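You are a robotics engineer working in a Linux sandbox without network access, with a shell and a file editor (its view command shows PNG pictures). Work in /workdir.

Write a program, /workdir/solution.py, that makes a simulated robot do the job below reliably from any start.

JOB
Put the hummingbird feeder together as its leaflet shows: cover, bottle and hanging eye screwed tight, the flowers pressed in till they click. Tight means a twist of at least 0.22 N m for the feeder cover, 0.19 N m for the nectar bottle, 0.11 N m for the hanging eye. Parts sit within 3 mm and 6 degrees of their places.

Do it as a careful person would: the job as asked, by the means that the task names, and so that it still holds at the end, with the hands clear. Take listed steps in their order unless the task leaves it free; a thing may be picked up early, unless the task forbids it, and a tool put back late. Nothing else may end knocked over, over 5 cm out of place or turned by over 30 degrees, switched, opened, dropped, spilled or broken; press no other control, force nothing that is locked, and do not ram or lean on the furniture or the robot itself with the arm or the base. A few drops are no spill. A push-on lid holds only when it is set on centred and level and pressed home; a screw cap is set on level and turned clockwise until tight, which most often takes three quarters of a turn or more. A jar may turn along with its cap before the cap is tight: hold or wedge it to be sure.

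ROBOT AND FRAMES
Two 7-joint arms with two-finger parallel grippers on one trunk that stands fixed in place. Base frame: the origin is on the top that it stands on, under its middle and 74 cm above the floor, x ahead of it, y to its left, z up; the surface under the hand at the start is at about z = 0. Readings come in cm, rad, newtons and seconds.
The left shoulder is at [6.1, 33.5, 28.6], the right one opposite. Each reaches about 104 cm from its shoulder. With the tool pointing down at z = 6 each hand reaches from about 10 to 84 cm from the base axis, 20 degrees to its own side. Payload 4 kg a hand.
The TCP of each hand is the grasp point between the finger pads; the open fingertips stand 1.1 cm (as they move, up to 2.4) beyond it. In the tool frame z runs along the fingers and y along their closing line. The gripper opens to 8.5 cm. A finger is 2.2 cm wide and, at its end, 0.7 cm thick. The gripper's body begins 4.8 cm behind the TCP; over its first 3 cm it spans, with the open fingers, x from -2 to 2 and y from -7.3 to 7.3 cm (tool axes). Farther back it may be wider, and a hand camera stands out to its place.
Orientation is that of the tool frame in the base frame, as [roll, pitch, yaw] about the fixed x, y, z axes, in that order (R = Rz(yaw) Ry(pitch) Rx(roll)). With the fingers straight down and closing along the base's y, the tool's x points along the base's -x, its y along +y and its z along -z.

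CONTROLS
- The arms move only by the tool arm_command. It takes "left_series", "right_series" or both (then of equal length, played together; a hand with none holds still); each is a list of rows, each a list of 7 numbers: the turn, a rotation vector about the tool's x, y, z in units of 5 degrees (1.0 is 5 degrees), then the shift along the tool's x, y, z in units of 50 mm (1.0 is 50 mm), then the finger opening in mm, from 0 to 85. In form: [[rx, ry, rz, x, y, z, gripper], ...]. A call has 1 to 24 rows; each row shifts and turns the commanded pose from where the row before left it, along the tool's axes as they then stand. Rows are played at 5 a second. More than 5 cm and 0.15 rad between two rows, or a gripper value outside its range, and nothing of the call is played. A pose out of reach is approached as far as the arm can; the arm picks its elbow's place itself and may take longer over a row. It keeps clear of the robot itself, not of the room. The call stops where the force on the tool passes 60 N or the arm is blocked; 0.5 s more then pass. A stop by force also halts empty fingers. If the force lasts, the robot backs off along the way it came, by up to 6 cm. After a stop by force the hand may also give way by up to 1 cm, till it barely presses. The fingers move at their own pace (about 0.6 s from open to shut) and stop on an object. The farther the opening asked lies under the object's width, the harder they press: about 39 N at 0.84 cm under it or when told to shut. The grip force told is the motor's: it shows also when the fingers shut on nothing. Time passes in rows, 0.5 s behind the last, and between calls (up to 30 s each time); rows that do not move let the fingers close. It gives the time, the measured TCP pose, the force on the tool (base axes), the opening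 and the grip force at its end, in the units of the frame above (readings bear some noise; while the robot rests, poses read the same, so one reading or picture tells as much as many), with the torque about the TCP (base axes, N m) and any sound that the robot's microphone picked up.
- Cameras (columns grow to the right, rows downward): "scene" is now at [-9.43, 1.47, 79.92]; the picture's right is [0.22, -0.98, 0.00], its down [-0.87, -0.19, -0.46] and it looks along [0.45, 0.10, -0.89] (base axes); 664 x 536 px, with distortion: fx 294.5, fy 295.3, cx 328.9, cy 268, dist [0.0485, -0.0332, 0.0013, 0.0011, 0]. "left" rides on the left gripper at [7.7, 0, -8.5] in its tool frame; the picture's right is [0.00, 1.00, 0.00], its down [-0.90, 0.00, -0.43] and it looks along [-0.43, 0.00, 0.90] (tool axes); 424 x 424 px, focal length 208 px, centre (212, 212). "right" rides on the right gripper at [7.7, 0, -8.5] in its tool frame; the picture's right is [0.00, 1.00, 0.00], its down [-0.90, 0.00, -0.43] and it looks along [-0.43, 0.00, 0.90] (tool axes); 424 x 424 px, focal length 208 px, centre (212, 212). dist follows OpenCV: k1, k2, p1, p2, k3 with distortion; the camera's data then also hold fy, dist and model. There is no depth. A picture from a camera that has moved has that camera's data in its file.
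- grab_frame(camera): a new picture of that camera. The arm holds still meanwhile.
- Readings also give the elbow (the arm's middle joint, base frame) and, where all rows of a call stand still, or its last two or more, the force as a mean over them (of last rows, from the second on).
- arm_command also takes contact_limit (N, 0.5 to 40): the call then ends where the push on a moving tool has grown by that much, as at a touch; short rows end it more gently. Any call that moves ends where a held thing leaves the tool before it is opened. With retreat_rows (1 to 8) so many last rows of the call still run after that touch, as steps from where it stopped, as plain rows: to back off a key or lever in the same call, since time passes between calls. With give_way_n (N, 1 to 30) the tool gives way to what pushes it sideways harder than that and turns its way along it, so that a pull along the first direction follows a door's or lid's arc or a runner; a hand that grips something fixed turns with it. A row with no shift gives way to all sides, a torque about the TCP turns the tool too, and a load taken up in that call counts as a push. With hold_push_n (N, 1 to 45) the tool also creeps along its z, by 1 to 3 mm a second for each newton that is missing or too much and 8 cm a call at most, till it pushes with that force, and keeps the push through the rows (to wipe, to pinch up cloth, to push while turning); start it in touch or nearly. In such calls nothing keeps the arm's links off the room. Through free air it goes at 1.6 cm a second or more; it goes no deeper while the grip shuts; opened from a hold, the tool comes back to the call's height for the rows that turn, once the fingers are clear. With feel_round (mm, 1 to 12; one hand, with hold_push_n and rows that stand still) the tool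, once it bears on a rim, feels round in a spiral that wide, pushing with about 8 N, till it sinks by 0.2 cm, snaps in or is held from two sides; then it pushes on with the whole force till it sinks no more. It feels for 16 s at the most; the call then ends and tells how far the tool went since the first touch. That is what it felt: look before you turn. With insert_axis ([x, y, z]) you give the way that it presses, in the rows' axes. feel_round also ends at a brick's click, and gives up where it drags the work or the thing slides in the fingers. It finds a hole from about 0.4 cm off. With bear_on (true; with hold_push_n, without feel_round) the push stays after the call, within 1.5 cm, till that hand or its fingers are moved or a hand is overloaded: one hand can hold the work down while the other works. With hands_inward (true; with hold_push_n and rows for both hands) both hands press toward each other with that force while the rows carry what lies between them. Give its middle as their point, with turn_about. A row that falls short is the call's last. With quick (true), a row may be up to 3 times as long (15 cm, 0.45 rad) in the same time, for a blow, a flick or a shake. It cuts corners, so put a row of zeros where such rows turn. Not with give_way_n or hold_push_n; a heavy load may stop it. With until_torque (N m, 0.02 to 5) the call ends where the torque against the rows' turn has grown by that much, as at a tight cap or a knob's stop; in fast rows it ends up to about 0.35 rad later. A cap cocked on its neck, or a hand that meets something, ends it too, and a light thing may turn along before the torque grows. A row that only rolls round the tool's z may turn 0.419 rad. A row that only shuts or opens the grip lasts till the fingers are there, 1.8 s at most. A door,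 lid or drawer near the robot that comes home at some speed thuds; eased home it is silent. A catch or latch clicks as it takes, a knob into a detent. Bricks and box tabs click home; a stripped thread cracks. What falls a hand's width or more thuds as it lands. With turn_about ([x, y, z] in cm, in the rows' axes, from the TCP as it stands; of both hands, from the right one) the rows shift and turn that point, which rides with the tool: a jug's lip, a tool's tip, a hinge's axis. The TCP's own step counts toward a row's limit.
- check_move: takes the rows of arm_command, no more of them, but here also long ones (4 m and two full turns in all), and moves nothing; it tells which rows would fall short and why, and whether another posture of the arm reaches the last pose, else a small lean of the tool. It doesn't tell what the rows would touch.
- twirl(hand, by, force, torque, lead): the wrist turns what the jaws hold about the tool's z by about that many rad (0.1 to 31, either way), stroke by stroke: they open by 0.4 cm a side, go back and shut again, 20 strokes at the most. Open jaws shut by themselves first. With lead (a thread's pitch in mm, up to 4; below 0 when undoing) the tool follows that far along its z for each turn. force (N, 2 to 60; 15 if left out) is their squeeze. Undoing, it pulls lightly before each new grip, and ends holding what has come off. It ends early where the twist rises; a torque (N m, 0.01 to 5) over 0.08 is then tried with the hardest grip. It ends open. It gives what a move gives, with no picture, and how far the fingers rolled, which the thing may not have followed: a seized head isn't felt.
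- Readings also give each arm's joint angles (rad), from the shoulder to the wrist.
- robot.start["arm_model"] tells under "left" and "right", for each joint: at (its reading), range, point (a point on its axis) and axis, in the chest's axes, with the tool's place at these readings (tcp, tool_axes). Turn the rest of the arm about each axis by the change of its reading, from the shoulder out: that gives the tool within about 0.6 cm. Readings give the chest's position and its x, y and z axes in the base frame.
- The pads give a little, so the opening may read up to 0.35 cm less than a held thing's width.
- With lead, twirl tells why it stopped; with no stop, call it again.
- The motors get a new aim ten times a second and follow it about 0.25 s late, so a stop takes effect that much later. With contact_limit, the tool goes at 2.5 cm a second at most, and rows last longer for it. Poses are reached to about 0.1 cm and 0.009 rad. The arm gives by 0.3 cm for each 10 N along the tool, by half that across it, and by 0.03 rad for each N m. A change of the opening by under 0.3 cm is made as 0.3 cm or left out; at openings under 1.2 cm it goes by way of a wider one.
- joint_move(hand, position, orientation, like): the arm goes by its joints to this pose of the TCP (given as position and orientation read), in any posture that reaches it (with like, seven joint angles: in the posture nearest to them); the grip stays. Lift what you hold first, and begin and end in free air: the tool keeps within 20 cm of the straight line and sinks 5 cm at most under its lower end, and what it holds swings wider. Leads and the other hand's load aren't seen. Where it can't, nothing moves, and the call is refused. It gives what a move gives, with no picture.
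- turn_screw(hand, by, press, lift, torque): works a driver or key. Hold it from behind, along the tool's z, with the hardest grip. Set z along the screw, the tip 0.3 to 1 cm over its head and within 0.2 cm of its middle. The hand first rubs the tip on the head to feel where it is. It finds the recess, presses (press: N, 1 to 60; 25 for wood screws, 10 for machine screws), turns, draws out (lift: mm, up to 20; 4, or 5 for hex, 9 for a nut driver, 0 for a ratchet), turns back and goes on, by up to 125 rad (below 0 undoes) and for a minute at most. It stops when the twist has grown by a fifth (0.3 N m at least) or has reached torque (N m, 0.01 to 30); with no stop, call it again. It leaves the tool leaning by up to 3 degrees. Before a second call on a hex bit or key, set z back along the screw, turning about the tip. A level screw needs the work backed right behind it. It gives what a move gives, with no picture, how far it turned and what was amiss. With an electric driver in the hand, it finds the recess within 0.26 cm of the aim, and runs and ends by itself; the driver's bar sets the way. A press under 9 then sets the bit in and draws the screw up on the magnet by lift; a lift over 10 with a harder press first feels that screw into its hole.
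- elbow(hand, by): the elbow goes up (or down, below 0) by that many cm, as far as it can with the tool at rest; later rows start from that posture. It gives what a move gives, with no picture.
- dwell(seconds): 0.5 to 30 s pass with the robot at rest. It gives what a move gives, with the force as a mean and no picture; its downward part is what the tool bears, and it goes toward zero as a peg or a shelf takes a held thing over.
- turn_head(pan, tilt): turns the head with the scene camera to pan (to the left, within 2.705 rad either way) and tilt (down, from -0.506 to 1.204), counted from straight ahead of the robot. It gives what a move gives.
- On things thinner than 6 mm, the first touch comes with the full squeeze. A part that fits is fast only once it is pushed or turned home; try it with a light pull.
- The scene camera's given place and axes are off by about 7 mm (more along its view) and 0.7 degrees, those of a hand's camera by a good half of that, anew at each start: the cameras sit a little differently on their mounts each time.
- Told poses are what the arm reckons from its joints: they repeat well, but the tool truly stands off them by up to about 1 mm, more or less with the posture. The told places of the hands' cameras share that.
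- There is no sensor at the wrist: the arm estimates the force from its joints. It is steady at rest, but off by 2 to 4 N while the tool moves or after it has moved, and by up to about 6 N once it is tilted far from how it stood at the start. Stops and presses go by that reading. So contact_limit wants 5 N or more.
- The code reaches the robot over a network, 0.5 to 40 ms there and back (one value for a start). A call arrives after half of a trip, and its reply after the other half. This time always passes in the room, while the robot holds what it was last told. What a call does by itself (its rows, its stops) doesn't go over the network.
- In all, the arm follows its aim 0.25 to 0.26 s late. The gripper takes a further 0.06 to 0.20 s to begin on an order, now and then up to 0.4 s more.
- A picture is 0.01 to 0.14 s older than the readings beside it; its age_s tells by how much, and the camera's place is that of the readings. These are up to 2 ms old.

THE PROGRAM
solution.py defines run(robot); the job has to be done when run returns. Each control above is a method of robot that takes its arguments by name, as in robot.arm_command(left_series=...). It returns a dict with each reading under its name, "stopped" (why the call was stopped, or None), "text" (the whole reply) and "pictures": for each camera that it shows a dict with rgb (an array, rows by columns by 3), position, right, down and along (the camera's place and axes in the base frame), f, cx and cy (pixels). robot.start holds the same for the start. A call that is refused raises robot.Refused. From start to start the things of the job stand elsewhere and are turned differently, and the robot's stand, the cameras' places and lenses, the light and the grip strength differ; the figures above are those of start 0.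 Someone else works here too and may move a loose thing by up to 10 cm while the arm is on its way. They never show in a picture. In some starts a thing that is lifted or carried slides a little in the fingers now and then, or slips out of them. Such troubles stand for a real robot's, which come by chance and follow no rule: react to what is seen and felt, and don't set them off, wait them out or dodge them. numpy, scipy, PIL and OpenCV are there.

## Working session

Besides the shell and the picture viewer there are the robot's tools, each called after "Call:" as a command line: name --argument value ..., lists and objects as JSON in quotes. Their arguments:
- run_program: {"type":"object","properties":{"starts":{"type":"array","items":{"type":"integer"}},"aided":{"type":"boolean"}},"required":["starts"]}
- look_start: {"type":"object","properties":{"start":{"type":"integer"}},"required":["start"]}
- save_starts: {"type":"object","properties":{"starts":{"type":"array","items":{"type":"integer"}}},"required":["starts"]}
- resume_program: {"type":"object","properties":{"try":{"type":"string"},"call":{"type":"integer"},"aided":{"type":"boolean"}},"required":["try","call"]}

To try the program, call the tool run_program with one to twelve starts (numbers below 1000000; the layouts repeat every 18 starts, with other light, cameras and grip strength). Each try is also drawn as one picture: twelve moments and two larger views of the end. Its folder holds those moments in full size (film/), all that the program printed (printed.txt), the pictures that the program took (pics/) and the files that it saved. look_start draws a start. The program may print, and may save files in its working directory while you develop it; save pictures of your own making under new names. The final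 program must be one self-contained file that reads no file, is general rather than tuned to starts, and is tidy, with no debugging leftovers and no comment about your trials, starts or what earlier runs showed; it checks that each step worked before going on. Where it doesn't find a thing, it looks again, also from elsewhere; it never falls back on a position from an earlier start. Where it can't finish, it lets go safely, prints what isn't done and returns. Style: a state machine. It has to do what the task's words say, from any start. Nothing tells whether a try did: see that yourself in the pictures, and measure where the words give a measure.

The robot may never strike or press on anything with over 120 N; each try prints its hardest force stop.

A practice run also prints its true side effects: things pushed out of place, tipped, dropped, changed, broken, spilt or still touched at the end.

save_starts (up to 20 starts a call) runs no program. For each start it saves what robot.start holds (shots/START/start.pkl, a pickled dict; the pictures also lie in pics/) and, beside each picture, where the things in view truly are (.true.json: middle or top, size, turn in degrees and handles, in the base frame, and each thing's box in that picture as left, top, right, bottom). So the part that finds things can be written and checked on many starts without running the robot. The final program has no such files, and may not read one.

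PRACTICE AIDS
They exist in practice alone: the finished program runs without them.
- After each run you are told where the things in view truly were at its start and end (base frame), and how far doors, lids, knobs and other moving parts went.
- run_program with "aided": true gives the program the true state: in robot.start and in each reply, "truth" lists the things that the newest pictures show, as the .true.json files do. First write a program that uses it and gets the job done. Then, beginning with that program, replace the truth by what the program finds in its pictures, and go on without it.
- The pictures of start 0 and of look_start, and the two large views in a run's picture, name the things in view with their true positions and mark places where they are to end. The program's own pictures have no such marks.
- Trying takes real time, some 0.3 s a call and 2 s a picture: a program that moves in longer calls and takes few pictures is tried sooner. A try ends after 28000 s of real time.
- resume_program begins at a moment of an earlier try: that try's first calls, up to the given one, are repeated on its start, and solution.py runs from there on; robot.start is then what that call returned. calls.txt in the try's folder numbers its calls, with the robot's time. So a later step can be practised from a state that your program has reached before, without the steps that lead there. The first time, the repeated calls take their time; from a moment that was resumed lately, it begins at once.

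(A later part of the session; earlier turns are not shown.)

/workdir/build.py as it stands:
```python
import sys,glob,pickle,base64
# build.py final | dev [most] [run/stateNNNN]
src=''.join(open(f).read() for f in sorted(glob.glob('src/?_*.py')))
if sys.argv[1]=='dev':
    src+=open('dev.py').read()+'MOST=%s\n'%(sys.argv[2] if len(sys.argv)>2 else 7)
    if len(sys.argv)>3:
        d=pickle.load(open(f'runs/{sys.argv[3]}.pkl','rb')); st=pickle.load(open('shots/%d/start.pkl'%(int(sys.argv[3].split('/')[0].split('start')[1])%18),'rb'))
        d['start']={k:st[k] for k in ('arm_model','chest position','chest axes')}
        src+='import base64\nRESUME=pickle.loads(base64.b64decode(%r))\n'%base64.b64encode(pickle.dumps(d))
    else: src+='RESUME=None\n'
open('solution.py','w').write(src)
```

```bash
cd /workdir && ls && wc -l src/* dev.py build.py
```

```text
build.py
dbg.py
dev.py
e.py
ed.py
kin0.py
last.sh
lib0.py
lib1.py
m2.py
mk.sh
mont.py
pics
runs
shots
solution.py
src
start0
t1.py
t10.py
t11.py
t12.py
t13.py
t14.py
t2.py
t3.py
t4.py
t5.py
t6.py
t7.py
t8.py
t9.py
tmp
tools.py
tr.sh
u1.py
u2.py
u3.py
u4.py
u5.py
u6.py
u7.py
u8.py
u9.py
vis0.py
vt.py
vu.py
   112 src/a_head.py
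   380 src/b_motion.py
   267 src/c_vision.py
   255 src/d_finding.py
   202 src/e_scene.py
   385 src/f_hands.py
   235 src/g_job.py
   128 dev.py
    11 build.py
  1975 total
```

```bash
cd /workdir && cat src/a_head.py src/b_motion.py
```

```text
"""Puts a hummingbird feeder together: ring, cover, five flowers, bottle, ant moat, hanging eye.

Lengths are in cm, angles in rad, forces in N; places are in the robot's base frame.
"""
from collections import Counter
from contextlib import contextmanager
from copy import copy
from dataclasses import dataclass, replace
from enum import Enum
from itertools import cycle, product

import cv2
import numpy as np
from scipy.linalg import block_diag
from scipy.spatial.transform import Rotation

UP = np.array([0.0, 0.0, 1.0])
TURN = 2 * np.pi
TABLE_TOP = 0.0
BOARD_TOP = 0.9
BOARD_HALF = np.array([17.0, 35.0])


class Setback(Exception):
    """A step did not work out; the state machine looks again and repeats it."""


class NoWay(Setback):
    """The arm finds no free way to a pose."""


class Refusal(Setback):
    """The robot has refused a call."""


# ---------------------------------------------------------------- geometry

def vec(*values):
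    return np.array(values, float)


def unit(v):
    return v / np.linalg.norm(v, axis=-1, keepdims=True)


def rot(rotvec):
    return Rotation.from_rotvec(rotvec).as_matrix()


def rotvec(matrix):
    return Rotation.from_matrix(matrix).as_rotvec()


def heading(angle):
    return np.stack([np.cos(angle), np.sin(angle), np.zeros_like(angle)], -1)


def bearing(v):
    return np.arctan2(v[..., 1], v[..., 0])


def wrap(angle, period=TURN):
    return (angle + period / 2) % period - period / 2


def flat_distance(a, b):
    return np.linalg.norm(a[..., :2] - b[..., :2], axis=-1)


def tool_axes(azimuth, tilt=0.0):
    """Tool pointing down with its camera toward `azimuth`, then tilted so that the camera rises."""
    return rot(UP * azimuth) @ np.diag([1.0, -1.0, -1.0]) @ rot([0.0, tilt, 0.0])


@dataclass
class Pose:
    p: np.ndarray
    R: np.ndarray

    def __matmul__(self, other):
        return Pose(self.p + self.R @ other.p, self.R @ other.R)

    def inverse(self):
        return Pose(-self.R.T @ self.p, self.R.T)

    def place(self, points):
        return np.asarray(points) @ self.R.T + self.p

    def moved(self, shift):
        return Pose(self.p + shift, self.R)

    def turned(self, turn, about=None):
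        about = self.p if about is None else about
        return Pose(about + rot(turn) @ (self.p - about), rot(turn) @ self.R)

    @property
    def axis(self):
        return self.R[:, 2]

    @property
    def lean(self):
        return np.arccos(np.clip(self.R[2, 2], -1, 1))


def line(start, goal, step=4.0, turn_step=0.13):
    """Poses that lead straight from `start` (left out) to `goal`."""
    turn = rotvec(goal.R @ start.R.T)
    count = int(np.ceil(max(np.linalg.norm(goal.p - start.p) / step, np.linalg.norm(turn) / turn_step, 1)))
    return [Pose(start.p + (goal.p - start.p) * s, rot(turn * s) @ start.R)
            for s in np.arange(1, count + 1) / count]


# ---------------------------------------------------------------- the robot's body and the room

NO_LOAD = np.empty((0, 4))
BASE_BERTH = 11.4
RISES = 0, 3, 7, 12, 18, 26


def finger_tip(gap):
    """How far the fingertips stand beyond the TCP at this opening."""
    return np.sqrt(5.715 ** 2 - (gap / 2 - 0.55) ** 2) - 3.255


def finger_spheres(gap):
    """Rows of x, y, z, radius in the tool frame that fill the two pads."""
    tip, y = finger_tip(gap), gap / 2
    one = [(x, y + dy, tip, 0.0) for x in (-1.1, 0.0, 1.1) for dy in (0.0, 0.7)]
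    one += [(x, y + 0.62, tip - back, 0.62) for x in (-0.5, 0.5) for back in (1.0, 2.0, 3.2)]
    return np.vstack([one, np.array(one) * [1, -1, 1, 1]])


def hand_spheres(gap):
    """The same for the knuckles, the gripper's body, the cameras and the wrist."""
    side = [(0, gap / 2 + 1.9, finger_tip(gap) - 4.8, 1.3), (0, gap / 4 + 3.3, -6.5, 1.5),
            (0, 2, -6.8, 2), (0, 1.5, -9, 2.5), (-5.2, 1.5, -9.3, 0.9), (-5.2, 1.5, -11, 0.9),
            (8.9, 0.6, -9.3, 0.9), (7, 0.6, -9.2, 0.9), (8.9, 0.6, -11, 0.9), (6.5, 3.3, -15.3, 1.7)]
    middle = [(0, 0, -12, 3.8), (5, 0, -13, 2.5), (0, 0, -17, 4.2), (0, 0, -22, 4.4), (0, 0, -27, 4.8)]
    return np.vstack([side, np.array(side) * [1, -1, 1, 1], middle])


class Chain:
    """Kinematics of one arm; every method takes a batch of postures or poses."""

    def __init__(self, model, origin, axes):
        chest = np.array(axes, float).T
        self.home = np.array(model['at'])
        self.low, self.high = np.array(model['range']).T
        self.points = np.array(model['point']) @ chest.T + origin
        self.axes = unit(np.array(model['axis']) @ chest.T)
        self.skew = np.array([np.cross(np.eye(3), axis) for axis in self.axes])
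        self.tool = Pose(chest @ model['tcp'] + origin, chest @ np.array(model['tool_axes']).T)

    def forward(self, q):
        """TCP places, tool axes, and a point on and the direction of every joint's axis."""
        q = np.atleast_2d(q)
        R, shift = np.tile(np.eye(3), (len(q), 1, 1)), np.zeros((len(q), 3))
        points, axes = np.empty((2, len(q), 7, 3))
        for j, skew in enumerate(self.skew):
            points[:, j], axes[:, j] = R @ self.points[j] + shift, R @ self.axes[j]
            angle = (q[:, j] - self.home[j])[:, None, None]
            R = R @ (np.eye(3) + np.sin(angle) * skew + (1 - np.cos(angle)) * (skew @ skew))
            shift = points[:, j] - R @ self.points[j]
        return R @ self.tool.p + shift, R @ self.tool.R, points, axes

    def step(self, q, p, R, drift=0.0, damping=1e-5):
        """Least change of the joints toward the poses (as the arm itself does it), and the miss before it."""
        tcp, tool, points, axes = self.forward(q)
        miss = np.hstack([(p - tcp) / 100, rotvec(R @ tool.transpose(0, 2, 1))])
        Jt = np.concatenate([np.cross(axes, tcp[:, None] - points) / 100, axes], 2)
        J = Jt.transpose(0, 2, 1)
        drift = np.broadcast_to(drift, q.shape)[..., None]
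        change = (Jt @ np.linalg.solve(J @ Jt + damping * np.eye(6), miss[..., None] - J @ drift) + drift)[..., 0]
        return change / np.maximum(1, np.abs(change).max(1, keepdims=True) / 0.4), np.linalg.norm(miss, axis=1)

    def solve(self, p, R):
        """Postures with the elbow high and the joints off their ends; NaN where a pose is out of reach."""
        q = np.tile(vec(0, 0.6, 0, 1.7, 0, 0.9, 0), (len(p), 1))
        q[:, 0] = bearing(p - 31 * R[:, :, 2] - self.points[0]) * np.sign(self.axes[0, 2])
        for k in range(50):
            drift = np.maximum(self.low + 0.5 - q, 0) - np.maximum(q - self.high + 0.5, 0)
            drift[:, 2] -= 0.3 * q[:, 2]
            change, miss = self.step(q, p, R, drift * (k < 42), 1e-3)
            q = wrap(q + change)
            q[:, 1::2] = np.clip(q[:, 1::2], self.low[1::2], self.high[1::2])
        return np.where(miss[:, None] < 2e-3, q, np.nan)

    def follow(self, q, path):
        """The postures that the arm takes when it runs through `path` from the posture q."""
        q, postures = np.atleast_2d(q), np.full((len(path), 7), np.nan)
        for k, pose in enumerate(path):
            for _ in range(3):
                change, miss = self.step(q, pose.p[None], pose.R[None])
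                q = q + change
            if not miss[0] < 2e-3 or (q < self.low - 0.02).any() or (q > self.high + 0.02).any():
                break
            postures[k] = q[0]
        return postures

    def slack(self, q):
        """Least way that a joint has left to its end, or to a stretched elbow or wrist."""
        ends = np.minimum(q - self.low, self.high - q).min(-1)
        return np.nan_to_num(np.minimum(ends, np.abs(q[..., [3, 5]]).min(-1) - 0.25), nan=-1.0)

    def link_spheres(self, q):
        """Spheres along the upper arm and the forearm, in the base frame."""
        _, _, points, _ = self.forward(q)
        shoulder, elbow, wrist = points[:, 1:2], points[:, 3:4], points[:, 5:6]
        share = np.linspace(0.25, 1, 5)[None, :, None]
        centres = np.hstack([shoulder + (elbow - shoulder) * share, elbow + (wrist - elbow) * share])
        return np.concatenate([centres, np.full(centres.shape[:2] + (1,), 5.3)], 2)


def spheres_at(spheres, p, R):
    """Tool-frame spheres carried to a batch of poses."""
    centres = spheres[:, :3] @ R.transpose(0, 2, 1) + p[:, None]
    return np.concatenate([centres, np.broadcast_to(spheres[:, 3:], centres.shape[:2] + (1,))], 2)


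def block(centre, top, half=(0.0, 0.0), radius=0.0):
    """An obstacle that stands on the table: a box with rounded corners, or a cylinder."""
    return (centre[0], centre[1], half[0], half[1], radius, top)


def clearance(spheres, blocks):
    """Least gap between each set of spheres and the blocks or the table."""
    blocks = np.array(blocks)
    centre, radius = spheres[..., None, :3], spheres[..., None, 3]
    beside = np.linalg.norm(np.maximum(np.abs(centre[..., :2] - blocks[:, :2]) - blocks[:, 2:4], 0), axis=-1)
    beside, above = beside - blocks[:, 4], centre[..., 2] - blocks[:, 5]
    inside = np.where((beside <= 0) & (above < 0), above, 0)
    gap = np.hypot(np.maximum(beside, 0), np.maximum(above, 0)) + inside - radius
    return np.minimum(gap.min(-1), spheres[..., 2] - spheres[..., 3] - TABLE_TOP).min(-1)


def is_direct(places):
    """Whether a way keeps as near to the straight line and as high as a move by the joints has to."""
    straight = np.linspace(places[0], places[-1], len(places))
    astray = np.linalg.norm(places[:, None] - straight, axis=-1).min(1)
    return astray.max() < 19 and places[:, 2].min() > straight[:, 2].min() - 4.5


class Link:
    """The connection to the robot; keeps the newest readings and counts the clicks that are heard."""

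    def __init__(self, robot):
        self.robot, self.last, self.clicks = robot, robot.start, 0

    def call(self, control, **arguments):
        try:
            reply = getattr(self.robot, control)(**arguments)
        except self.robot.Refused as refusal:
            raise Refusal(f'{control} was refused: {refusal}')
        if 'left_position' in reply:
            self.last = reply
        self.clicks += any(row.startswith('heard') and 'snap' in row for row in reply['text'].splitlines())
        return reply


class Arm:
    """One arm with its gripper and camera. All moves start from the measured pose."""

    def __init__(self, link, side, obstacles):
        start, outward = link.last, 1 if side == 'left' else -1
        self.link, self.side, self.obstacles = link, side, obstacles
        self.chain = Chain(start['arm_model'][side], start['chest position'], start['chest axes'])
        self.parking = Pose(vec(23, 58 * outward, 32), tool_axes(np.pi + 0.3 * outward))
        self.parked_posture = self.chain.solve(self.parking.p[None], self.parking.R[None])[0]
        self.camera = Camera()
        self.other = None
        self.opening = 8.5
        self.load = NO_LOAD

    def reading(self, name):
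        return np.array(self.link.last[f'{self.side}_{name}'], float)

    @property
    def pose(self):
        return Pose(self.reading('position'), Rotation.from_euler('xyz', self.reading('orientation')).as_matrix())

    @property
    def joints(self):
        return self.reading('joint angles')

    @property
    def gap(self):
        return float(self.reading('finger_gap'))

    @property
    def is_parked(self):
        return np.linalg.norm(self.pose.p - self.parking.p) < 3

    def look(self):
        picture = self.link.call('grab_frame', camera=self.side)['pictures'][self.side]
        return View(picture, self.camera, self.pose, self.gap)

    # ---- moves

    def rows(self, path):
        steps = [before.inverse() @ pose for before, pose in zip([self.pose, *path], path)]
        return np.round([[*np.degrees(rotvec(step.R)) / 5, *step.p / 5, self.opening * 10] for step in steps], 5).tolist()

    def can_play(self, path):
        """Asks the robot whether it would get through the poses."""
        reply = self.link.call('check_move', **{self.side + '_series': self.rows(path)})
        return f'{self.side} hand would fall short' not in reply

    def play(self, path, **options):
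        """Runs through the poses; returns the reply to the last call."""
        rows = self.rows(path)
        for first in range(0, len(rows), 24):
            reply = self.link.call('arm_command', **{self.side + '_series': rows[first:first + 24]}, **options)
            if reply['stopped']:
                break
        if len(self.load) and self.gap < 0.2:
            raise Setback('the part slipped out of the fingers')
        return reply

    def run(self, path):
        """A move through free air, which has to arrive."""
        reply = self.play(path)
        if not reply['stopped'] and 0.6 < np.linalg.norm(self.pose.p - path[-1].p) < 3:
            reply = self.play(line(self.pose, path[-1]))
        if reply['stopped'] or np.linalg.norm(self.pose.p - path[-1].p) > 1.2:
            raise Setback(f'the {self.side} arm did not arrive: {reply["stopped"]}')

    def go(self, goal, step=2.5):
        self.run(line(self.pose, goal, step))

    def shift(self, by, step=2.5):
        self.go(self.pose.moved(by), step)

    def settle(self, goal, tolerance=0.04):
        """Goes to a near goal and works off what friction in the joints leaves of the way."""
        for gain in (1, 1, 0.7, 0.5, 0.5, 0.5):
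            here = self.pose
            miss = np.r_[goal.p - here.p, rotvec(goal.R @ here.R.T)]
            if np.linalg.norm(miss * [1, 1, 0.5, 4, 4, 4]) < tolerance:
                break
            self.go(nudged(here, gain * miss), 1.5)
        if np.linalg.norm(goal.p - self.pose.p) > 0.4:
            raise Setback(f'the {self.side} arm is held up')

    def touch(self, goal, force=6.0, step=0.25):
        """Moves slowly toward the goal until the tool meets something; tells whether it did."""
        return bool(self.play(line(self.pose, goal, step), contact_limit=force)['stopped'])

    def hold_still(self, rows, **options):
        return self.play([self.pose] * rows, **options)

    def ease_off(self):
        """Takes back what the arm has given under a downward push."""
        force = max(self.reading('ft_force')[2] - 1, 0)
        self.play([self.pose.moved(UP * force * (0.015 + 0.013 * self.pose.axis[2] ** 2))])

    def push(self, force, **options):
        """Pushes straight down with this force, then lets up."""
        self.hold_still(10, hold_push_n=force, insert_axis=np.round(-self.pose.R[2], 4).tolist(), **options)
        self.ease_off()

    def set_opening(self, opening):
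        self.opening = opening
        self.hold_still(1)

    def roll_path(self, angle):
        here, count = self.pose, int(np.ceil(abs(angle) / 0.3))
        return [here.turned(here.axis * angle * k / count) for k in range(1, count + 1)]

    def roll_room(self, angle, blocks):
        """How much of a roll round the tool's axis the joints and the things about allow."""
        path = self.roll_path(angle)
        postures = self.chain.follow(self.joints, path)
        free = self.chain.slack(postures) > min(0.15, self.chain.slack(self.joints))
        free &= self.free_space(postures, blocks) > min(0, self.free_space(self.joints, blocks)[0] - 0.15)
        return angle * np.cumprod(free).mean()

    # ---- planning

    def free_space(self, q, blocks, gap=None, load=None, other_q=None):
        """Per posture, the least clearance; the bulky parts of the arm are given a wider berth."""
        gap = max(self.gap, self.opening) if gap is None else gap
        load = self.load if load is None else load
        other_q = self.other.joints if other_q is None else other_q
        q = np.nan_to_num(np.atleast_2d(q))
        p, R, _, _ = self.chain.forward(q)
        fingers = spheres_at(np.vstack([finger_spheres(gap), load]), p, R)
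        hand, links = spheres_at(hand_spheres(gap), p, R), self.chain.link_spheres(q)
        other_p, other_R, _, _ = self.other.chain.forward(other_q)
        other = np.hstack([spheres_at(hand_spheres(8.5), other_p, other_R), self.other.chain.link_spheres(other_q)])[0]
        body = np.hstack([hand, links])
        apart = np.linalg.norm(body[:, :, None, :3] - other[:, :3], axis=-1) - body[:, :, None, 3] - other[:, 3]
        trunk = [block(self.other.chain.points[0], 34, radius=5.5), block((0, 0), 80, radius=4)]
        own_base = block(self.chain.points[0], 34, radius=5.4)
        berth = np.min([flat_distance(p - 6 * R[:, :, 2], arm.chain.points[0]) for arm in (self, self.other)], 0)
        return np.min([clearance(fingers, blocks + trunk + [own_base]),
                       clearance(hand, blocks + trunk + [own_base]) - 0.4,
                       clearance(links, blocks + trunk) - 2, apart.min((1, 2)) - 2, berth - BASE_BERTH], 0)

    def rate(self, poses, blocks, gap, load=NO_LOAD, margin=0.1):
        """For each pose a cost that is infinite where it can't be taken with this margin, the other arm parked."""
        p, R = np.array([pose.p for pose in poses]), np.array([pose.R for pose in poses])
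        cost = np.full(len(poses), np.inf)
        free = clearance(spheres_at(np.vstack([finger_spheres(gap), hand_spheres(gap)]), p, R), blocks) > margin
        if free.any():
            q = self.chain.solve(p[free], R[free])
            slack, room = self.chain.slack(q), self.free_space(q, blocks, gap, load, self.other.parked_posture)
            effort = 2 * np.maximum(0.45 - slack, 0) + 0.3 * np.abs(q[:, 2]) + 2 * np.maximum(0.5 - room, 0)
            cost[free] = np.where((slack > 0.1 + margin / 3) & (room > margin), effort, np.inf)
        return cost

    def passable(self, postures):
        """Whether a way keeps off the joints' ends and off things, except as near as its ends lie."""
        if self.chain.slack(postures).min() < min(0.04, self.chain.slack(postures[0]) - 0.01):
            return False
        room, (p, R, _, _) = self.free_space(postures, self.obstacles()), self.chain.forward(postures)
        ends = [room[k] + 0.2 * np.linalg.norm(p - p[k], axis=1) for k in (0, -1)]
        return bool((room >= np.minimum(1.5, np.minimum(*ends) - 0.2)).all())

    def swing(self, start, goal, twist):
        """Poses on an arc round the shoulder, along which the tool twists by about `twist` round the vertical."""
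        quaternion = Rotation.from_matrix(goal.R @ start.R.T).as_quat()
        twist += wrap(2 * np.arctan2(quaternion[2], quaternion[3]) - twist)
        rest = rotvec(rot(-UP * twist) @ goal.R @ start.R.T)
        base = self.chain.points[0] * [1, 1, 0]
        a, b = start.p - base, goal.p - base
        sweep, radii = wrap(bearing(b) - bearing(a)), (np.hypot(*a[:2]), np.hypot(*b[:2]))
        length = np.linalg.norm([sweep * max(radii), radii[1] - radii[0], b[2] - a[2]])
        count = int(np.ceil(max(length / 3.5, np.hypot(twist, np.linalg.norm(rest) * 1.2) / 0.135, 1)))
        return [Pose(base + heading(bearing(a) + sweep * s) * np.interp(s, (0, 1), radii) + UP * (a + (b - a) * s),
                     rot(UP * twist * s) @ rot(rest * s) @ start.R) for s in np.arange(1, count + 1) / count]

    def exits(self, pose, q, level):
        """Free ways from the pose up to a level: straight, or first away from the shoulder or back along the tool.
        Gives the poses and the postures of each, beginning with the given ones."""
        outward = heading(bearing(pose.p - self.chain.points[0]))
        for first in (0 * UP, 9 * outward + 2 * UP, -6 * pose.axis, 16 * outward + 4 * UP):
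            path = [pose] + (line(pose, pose.moved(first), 3.0) if first.any() else [])
            if level > path[-1].p[2]:
                path += line(path[-1], path[-1].moved(UP * (level - path[-1].p[2])), 3.0)
            postures = np.vstack([q, self.chain.follow(q, path[1:])])
            if self.passable(postures):
                yield path, postures

    def travel(self, goal, then=(), rises=(-np.inf, *RISES)):
        """Goes to the goal over a low free way, and arrives in a posture from which it can go on through `then`."""
        posture = self.chain.solve(goal.p[None], goal.R[None])[0]
        if np.isnan(posture).any():
            raise NoWay(f'the {self.side} arm does not reach there')
        start, onward, by_joints = self.pose, [pose for pair in zip([goal, *then], then) for pose in line(*pair)], []
        for level in max(start.p[2], goal.p[2]) + np.array(rises):
            for (up, rising), (down, sinking) in product(self.exits(start, self.joints, level),
                                                         self.exits(goal, posture, level)):
                between = np.linspace(rising[-1], sinking[-1], 30)
                places, tools, _, _ = self.chain.forward(between)
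                twist = rotvec(tools[1:] @ tools[:-1].transpose(0, 2, 1))[:, 2].sum()
                path = self.swing(up[-1], down[-1], twist) + down[-2::-1]
                postures = np.vstack([rising, self.chain.follow(rising[-1], path)])
                if self.passable(postures) and self.can_go_on(postures[-1], posture, onward):
                    return self.run(up[1:] + path)
                if is_direct(places):
                    by_joints.append((up, down, sinking[-1], np.vstack([rising, between, sinking[::-1]])))
        for up, down, like, postures in by_joints:
            if self.passable(postures):
                self.run(up)
                if self.move_joints(down[-1], like):
                    return self.run(down[::-1])
                return self.travel(goal, then, rises[3:])
        raise NoWay(f'no free way for the {self.side} arm')

    def move_joints(self, goal, like):
        """Goes to the goal by the joints; tells whether the robot agreed to."""
        try:
            self.link.call('joint_move', hand=self.side, position=goal.p.tolist(), like=like.tolist(),
                           orientation=Rotation.from_matrix(goal.R).as_euler('xyz').tolist())
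        except Refusal:
            return False
        if np.linalg.norm(self.pose.p - goal.p) > 1.2:
            raise Setback(f'the {self.side} arm did not arrive')
        return True

    def can_go_on(self, q, best, onward):
        """Whether the posture q serves about as well as the best one for the poses that follow."""
        postures = np.vstack([q, self.chain.follow(q, onward)])
        return (np.abs(q - best).max() < 0.9 and self.chain.slack(q) > min(0.25, self.chain.slack(best) - 0.05)
                and self.chain.slack(postures).min() > 0.06
                and clearance(self.chain.link_spheres(postures), self.obstacles()).min() > 1)

    def park(self):
        if not self.is_parked:
            self.travel(self.parking)
```

```bash
cd /workdir && cat src/c_vision.py
```

```text
# ---------------------------------------------------------------- shapes, as lists of coloured convex pieces

RED, YELLOW, BRASS, WHITE, GLASS, STEEL, HOLE, TEAL, HIDDEN = range(1, 10)
FRINGES = np.array([0.4, 0.4, 1.0, 0.4, 1.5, 0.4, 0.4, 0.4, 0.4])
HOLE_RING = 4.3
HOLE_ANGLES = np.arange(5) * TURN / 5


def drum(colour, low, high, radius, top_radius=None, at=0.0):
    count = 48 if radius > 2 else 20
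    circle = heading(np.arange(count) * TURN / count)
    return [(colour, np.vstack([circle * radius + UP * low, circle * (top_radius or radius) + UP * high]) + at)]


def corners(xs, ys, zs):
    return np.array([(x, y, z) for x in xs for y in ys for z in zs], float)


def hoop(colour, low, high, inner, outer, count=40):
    ends = [heading(vec(k, k + 1) * TURN / count) for k in range(count)]
    return [(colour, np.vstack([end * r + UP * z for r in (inner, outer) for z in (low, high)])) for end in ends]


def wire_loop(colour, height, radius, wire, count=14):
    """A torus that stands in the x-z plane."""
    section = heading(np.arange(10) * TURN / 10) * wire + [radius, 0, 0]
    sections = [section @ rot([0, TURN * k / count, 0]).T + UP * height for k in range(count + 1)]
    return [(colour, np.vstack(pair)) for pair in zip(sections, sections[1:])]


def shifted(shape, by):
    return [(colour, points + by) for colour, points in shape]


def gripper_pieces(gap):
    """Convex sets of points, in the tool frame, that cover what the gripper hides from its own camera."""
    tip, y = finger_tip(gap), gap / 2
    pad = corners((-1.15, 1.15), (y, y + 1.4), (tip - 0.6, tip - 3.9))
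    knuckle = corners((-1.4, 1.4), (y, y + 3.1), (tip - 4.3, tip - 5.6))
    link, root = corners((-2, 2), (y - 0.4, y + 1.2), (tip - 3, tip - 4.2)), corners((-2, 2), (0.6, 6.6), (-6, -8))
    side = [np.vstack([corners((-1.1, 1.1), (y, y + 0.8), (tip,)), pad]), np.vstack([pad[1::2], knuckle]),
            np.vstack([link, knuckle, root])]
    body = np.vstack([corners((-2, 2), (-2.2, 2.2), (-4.6,)), corners((-3, 3), (-4.2, 4.2), (-6.5, -8))])
    return side + [points * [1, -1, 1] for points in side] + [body]


BOARD_SHAPE = [(TEAL, corners((-17, 17), (-35, 35), (-0.8, 0)))]
LEAFLET_SHAPE = [(WHITE, np.array([(z / 2, y, z) for y in (-21, 21) for z in (0.6, 26.5)]))]
HOLDER_SHAPE = hoop(WHITE, 1.2, 1.5, 1.7, 2.1, 24)
SLEEVE_SHAPE = hoop(WHITE, 1.1, 1.3, 0.42, 0.92, 12)
BASIN_SHAPE = drum(RED, 0, 0.6, 6.3) + drum(RED, 0.6, 3.4, 5.65)
HOOPS_SHAPE = hoop(RED, 0.25, 1, 5.8, 6.32) + hoop(RED, 0.15, 1, 7.82, 8.45)
RING_SHAPE = HOOPS_SHAPE + [(RED, corners((6.2, 7.9), (-0.22, 0.22), (0.4, 0.9)) @ rot(UP * angle).T)
                            for angle in HOLE_ANGLES]
LID_SHAPE = drum(RED, 0, 1.4, 6.26) + drum(RED, 1.4, 3.4, 2.1)
HOLE_SHAPES = [drum(HOLE, 1.4, 1.4, 0.36, at=heading(angle) * HOLE_RING) for angle in HOLE_ANGLES]
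COVER_SHAPE = sum(HOLE_SHAPES, LID_SHAPE)
BLOSSOM_SHAPE = drum(WHITE, 1.65, 2.25, 1.22) + drum(YELLOW, 2.05, 2.3, 0.51) + drum(YELLOW, 2.3, 2.4, 0.51, 0.25)
FLOWER_SHAPE = drum(YELLOW, 0, 1.15, 0.35) + drum(WHITE, 1.15, 1.65, 0.55, 1.2) + BLOSSOM_SHAPE
CAP_SHAPE = drum(RED, 12.15, 13.22, 2.875)
GLASS_SHAPE = (drum(GLASS, 0, 2.2, 1.52) + drum(GLASS, 2.2, 3.9, 1.52, 2.66) + drum(GLASS, 3.9, 4.6, 2.66, 2.82)
               + drum(GLASS, 4.6, 12.15, 2.82))
STUD_SHAPE = drum(STEEL, 13.22, 16.7, 0.26)
BOTTLE_SHAPE = GLASS_SHAPE + CAP_SHAPE + STUD_SHAPE
MOAT_SHAPE = drum(RED, 0, 2.2, 2.45, 2.71)
EYE_SHAPE = drum(BRASS, 0, 1.9, 0.77) + wire_loop(BRASS, 3.17, 1.19, 0.3)


# ---------------------------------------------------------------- pictures

def ramp(values, zero, one):
    return np.clip((values - zero) / (one - zero), 0, 1)


def disc(size):
    return cv2.getStructuringElement(cv2.MORPH_ELLIPSE, (size, size))


def sample(image, pixels):
    """The image, read between its pixels."""
    grid = pixels.reshape(-1, pixels.shape[-2], 2).astype(np.float32)
    values = cv2.remap(image, grid, None, cv2.INTER_LINEAR, borderMode=cv2.BORDER_REPLICATE)
    return values.reshape(pixels.shape[:-1] + image.shape[2:])


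class Camera:
    """What is learnt about a hand camera: how it sits on its mount, and its colour cast."""

    def __init__(self):
        self.mount = Pose(np.zeros(3), np.eye(3))
        self.cast = None
        self.calibrated = False


class View:
    """One picture of a hand camera."""

    def __init__(self, picture, camera, tool, gap):
        self.camera, self.tool = camera, tool
        axes = np.stack([picture['right'], picture['down'], picture['along']], 1)
        self.told = Pose(vec(*picture['position']), Rotation.from_matrix(axes).as_matrix())
        self.focal, self.centre = picture['f'], vec(picture['cx'], picture['cy'])
        self.rgb = cv2.GaussianBlur(picture['rgb'].astype(np.float32), (0, 0), 0.6) + 4
        self.size = np.array(self.rgb.shape[1::-1])
        self.colours = self.classify()
        self.blind = np.zeros(self.rgb.shape[:2], np.uint8)
        for points in gripper_pieces(gap):
            cv2.fillConvexPoly(self.blind, cv2.convexHull(np.int32(self.project(tool.place(points)))), 1)
        self.blind = cv2.dilate(self.blind, np.ones((5, 5) if camera.calibrated else (21, 21))) > 0

    def classify(self):
        """For each colour, how well every pixel matches it."""
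        red, green, blue = cv2.split(self.rgb)
        warm, cool = np.log(red / green), np.log(blue / green)
        teal = (warm < -0.35) & (np.abs(cool) < 0.3)
        if self.camera.cast is None and teal.mean() > 0.05:
            self.camera.cast = np.median(warm[teal]) + 0.55, np.median(cool[teal])
        cast = self.camera.cast or (0, 0)
        warm, cool = warm - cast[0], cool - cast[1]
        rosy = warm + 1.2 * np.minimum(cool, 0)
        around = cv2.morphologyEx(red, cv2.MORPH_CLOSE, disc(19))
        rough = cv2.morphologyEx(np.log(green), cv2.MORPH_GRADIENT, disc(3))
        wood = ramp(warm, -0.1, 0.02) * ramp(cool, -0.55, -0.42) * ramp(rough, 0.3, 0.15)
        wood = cv2.dilate(cv2.erode(wood, disc(7)), disc(9))
        light = green / np.percentile(green, 80)
        return {RED: 0.75 * ramp(rosy, 0.06, 0.24) + 0.25 * ramp(rosy, 0.25, 0.7),
                YELLOW: ramp(-cool, 0.38, 0.65) * ramp(warm, 0.75, 0.55),
                BRASS: ramp(warm, -0.4, -0.15) * ramp(warm, 0.75, 0.55) * ramp(cool, -0.05, -0.18) * (1 - wood),
                WHITE: ramp(warm, -0.42, -0.2) * ramp(warm - cool, 0.36, 0.2) * ramp(light, 0.15, 0.35),
                GLASS: ramp(warm, -0.48, -0.38) * ramp(warm, 0.08, -0.02) * ramp(light, 0.45, 0.7),
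                STEEL: ramp(warm, -0.4, -0.15) * ramp(warm, 0.7, 0.25) * ramp(cool, -0.25, -0.1),
                HOLE: ramp(red / around, 0.85, 0.45),
                TEAL: ramp(warm, -0.15, -0.4)}

    @property
    def pose(self):
        return self.told @ self.camera.mount

    def carried_to(self, tool):
        """The same camera with the hand at another pose, to tell what would be in sight from there."""
        view = copy(self)
        view.tool, view.told = tool, tool @ self.tool.inverse() @ self.told
        return view

    def without(self, thing):
        """The same picture, blind to where the thing shows."""
        view = copy(self)
        view.blind = cv2.dilate(self.paint([thing])[0], np.ones((3, 3))) > 0
        return view

    def project(self, points):
        pose = self.pose
        local = (points - pose.p) @ pose.R
        return local[..., :2] / np.maximum(local[..., 2:], 0.3) * self.focal + self.centre

    def inside(self, pixels):
        return ((pixels > 2) & (pixels < self.size - 3)).all(-1)

    def paint(self, things):
        """A picture of the things, (shape, pose) each: per pixel the nearest piece's colour, plus 16 for
        all things but the first; and the outline of each of the first thing's pieces."""
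        labels, pieces, outlines = np.zeros(self.size[::-1], np.uint8), [], []
        eye = self.pose.p
        for number, (shape, pose) in enumerate(things):
            points = pose.place(np.vstack([piece for _, piece in shape]))
            pixels, first = self.project(points).astype(np.float32), 0
            for colour, piece in shape:
                hull = first + cv2.convexHull(pixels[first:first + len(piece)], returnPoints=False)[:, 0]
                depth = np.linalg.norm(pose.p + pose.axis * (piece[0, 2] + piece[-1, 2]) / 2 - eye)
                pieces.append((depth, colour + 16 * (number > 0 and colour != HIDDEN), pixels[hull]))
                first += len(piece)
                if number == 0 and colour != HIDDEN:
                    outlines.append((colour, points[hull], pixels[hull]))
        for _, label, polygon in sorted(pieces, key=lambda piece: -piece[0]):
            cv2.fillConvexPoly(labels, np.round(polygon * 8).astype(np.int32), label, shift=3)
        labels[self.blind] = HIDDEN
        return labels, outlines

    def contrast(self, things):
        """Per colour of the first thing: how much better it fills its silhouette than the border round it,
        and how many pixels of it are in sight."""
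        labels, outlines = self.paint(things)
        extent = np.vstack([pixels for _, _, pixels in outlines])
        (left, top), (right, bottom) = np.clip([extent.min(0) - 6, extent.max(0) + 6], 0, self.size).astype(int)
        labels, result = labels[top:bottom, left:right], {}
        for colour in {colour for colour, _, _ in outlines}:
            own, seen = labels == colour, self.colours[colour][top:bottom, left:right]
            if own.sum() > 3:
                border = cv2.dilate(own.astype(np.uint8), np.ones((7, 7))) & (labels % 16 != colour) & (labels != HIDDEN)
                result[colour] = seen[own].mean() - seen[border > 0].sum() / max(border.sum(), 1), own.sum()
        return result

    def contour(self, things):
        """Points on the first thing's visible contour, with their outward normals in the picture and colours."""
        labels, outlines = self.paint(things)
        colours = np.concatenate([np.full(len(points), colour) for colour, points, _ in outlines])
        starts, ends = (np.vstack([np.roll(points, -k, 0) for _, points, _ in outlines]) for k in (0, 1))
        sides = self.project(ends) - self.project(starts)
        lengths = np.linalg.norm(sides, axis=1)
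        along = np.arange(0.1, lengths.sum(), max(1.5, lengths.sum() / 2500))
        side = np.searchsorted(np.cumsum(lengths), along)
        share = (np.cumsum(lengths)[side] - along) / lengths[side]
        points = ends[side] + (starts - ends)[side] * share[:, None]
        normals, colours, pixels = unit(sides[side][:, ::-1] * [1, -1]), colours[side], self.project(points)
        inner, outer = (labels[tuple(np.clip(np.round(pixels + normals * way), 0, self.size - 1).astype(int).T[::-1])]
                        for way in (-0.8, 1.8))
        free = self.inside(pixels) & (inner == colours) & (outer % 16 != colours) & (outer != HIDDEN)
        return points[free], normals[free], colours[free]

    def edges(self, points, normals, colours, reach):
        """For each contour point, how far along its normal the picture has a matching edge, and how clear it is."""
        steps = np.arange(-reach - 1.5, reach + 1.6, 0.5)
        pixels = self.project(points)[:, None] + normals[:, None] * steps[:, None]
        rgb, match = sample(self.rgb, pixels), np.zeros(pixels.shape[:2])
        for colour in set(colours):
            match[colours == colour] = sample(self.colours[colour], pixels[colours == colour])
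        change = np.linalg.norm(rgb[:, 2:-4] - rgb[:, 4:-2], axis=-1) / rgb[:, 3:-3].max(-1) ** 0.25
        gate = ramp(match[:, :-6] - match[:, 6:], 0.1, 0.5)
        strength, steps, rows = change * gate, steps[3:-3], np.arange(len(points))
        peaks = strength[:, 1:-1] * (strength[:, 1:-1] >= np.maximum(strength[:, :-2], strength[:, 2:]))
        best = 1 + (peaks * np.exp(-0.7 * (steps[1:-1] / reach) ** 2)).argmax(1)
        before, peak, after = (strength[rows, best + k] for k in (-1, 0, 1))
        offset = steps[best] + 0.25 * np.clip((after - before) / np.maximum(2 * peak - before - after, 1e-6), -2, 2)
        return offset, gate[rows, best] * (peaks.max(1) > 0)


def nudged(pose, change):
    return Pose(pose.p + change[:3], rot(change[3:]) @ pose.R)


def fit(shape, prior, spread, views, others=(), start=None, axes=np.eye(6), reaches=(8, 5, 3, 2), mount_spread=None):
    """The pose at which the shape's contour lies best on the edges in the views, and the share of the contour
    that the views confirm. `spread` tells how far it may be from the prior: shifts and turns along `axes`.
    With a `mount_spread` the camera's place on its mount is corrected too. Each colour may show wider or
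    narrower than it is by about its fringe, in pixels."""
    pose, camera = start or prior, views[0].camera
    stiffness = block_diag(axes @ np.diag(1 / np.square(spread)) @ axes.T, np.diag(1 / FRINGES ** 2),
                           np.diag(1 / np.square(mount_spread or [])))
    for reach in reaches:
        rows = []
        for view in views:
            points, normals, colours = view.contour([(shape, pose), *others])
            if len(points):
                eye = view.pose
                local = (points - eye.p) @ eye.R
                slope = np.c_[normals, -(normals * local[:, :2]).sum(1) / local[:, 2]] * view.focal / local[:, 2:]
                pull = slope @ eye.R.T
                rows.append(np.c_[pull, np.cross(points - pose.p, pull), np.eye(HIDDEN)[colours],
                                  -slope, -np.cross(local, slope), *view.edges(points, normals, colours, reach),
                                  1 / np.sqrt(1 + np.bincount(colours)[colours] / 6)])
        if not rows:
            return prior, 0.0
        slopes, (offsets, clear, share) = np.vstack(rows)[:, :len(stiffness)], np.vstack(rows)[:, -3:].T
        astray = np.r_[pose.p - prior.p, rotvec(pose.R @ prior.R.T), np.zeros(HIDDEN),
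                       camera.mount.p, rotvec(camera.mount.R)][:len(stiffness)]
        miss = offsets
        for width in (reach, reach / 2, reach / 3, reach / 3):
            weights = clear * share / 0.6 ** 2 / (1 + (miss / max(width, 1.0)) ** 2) ** 2
            change = np.linalg.solve(slopes.T * weights @ slopes + stiffness,
                                     slopes.T @ (weights * offsets) - stiffness @ astray)
            miss = offsets - slopes @ change
        pose = nudged(pose, change[:6])
        if mount_spread:
            camera.mount = camera.mount @ Pose(change[-6:-3], rot(change[-3:]))
    return pose, float(np.average((clear > 0.5) & (np.abs(miss) < 1.1), weights=share))
```

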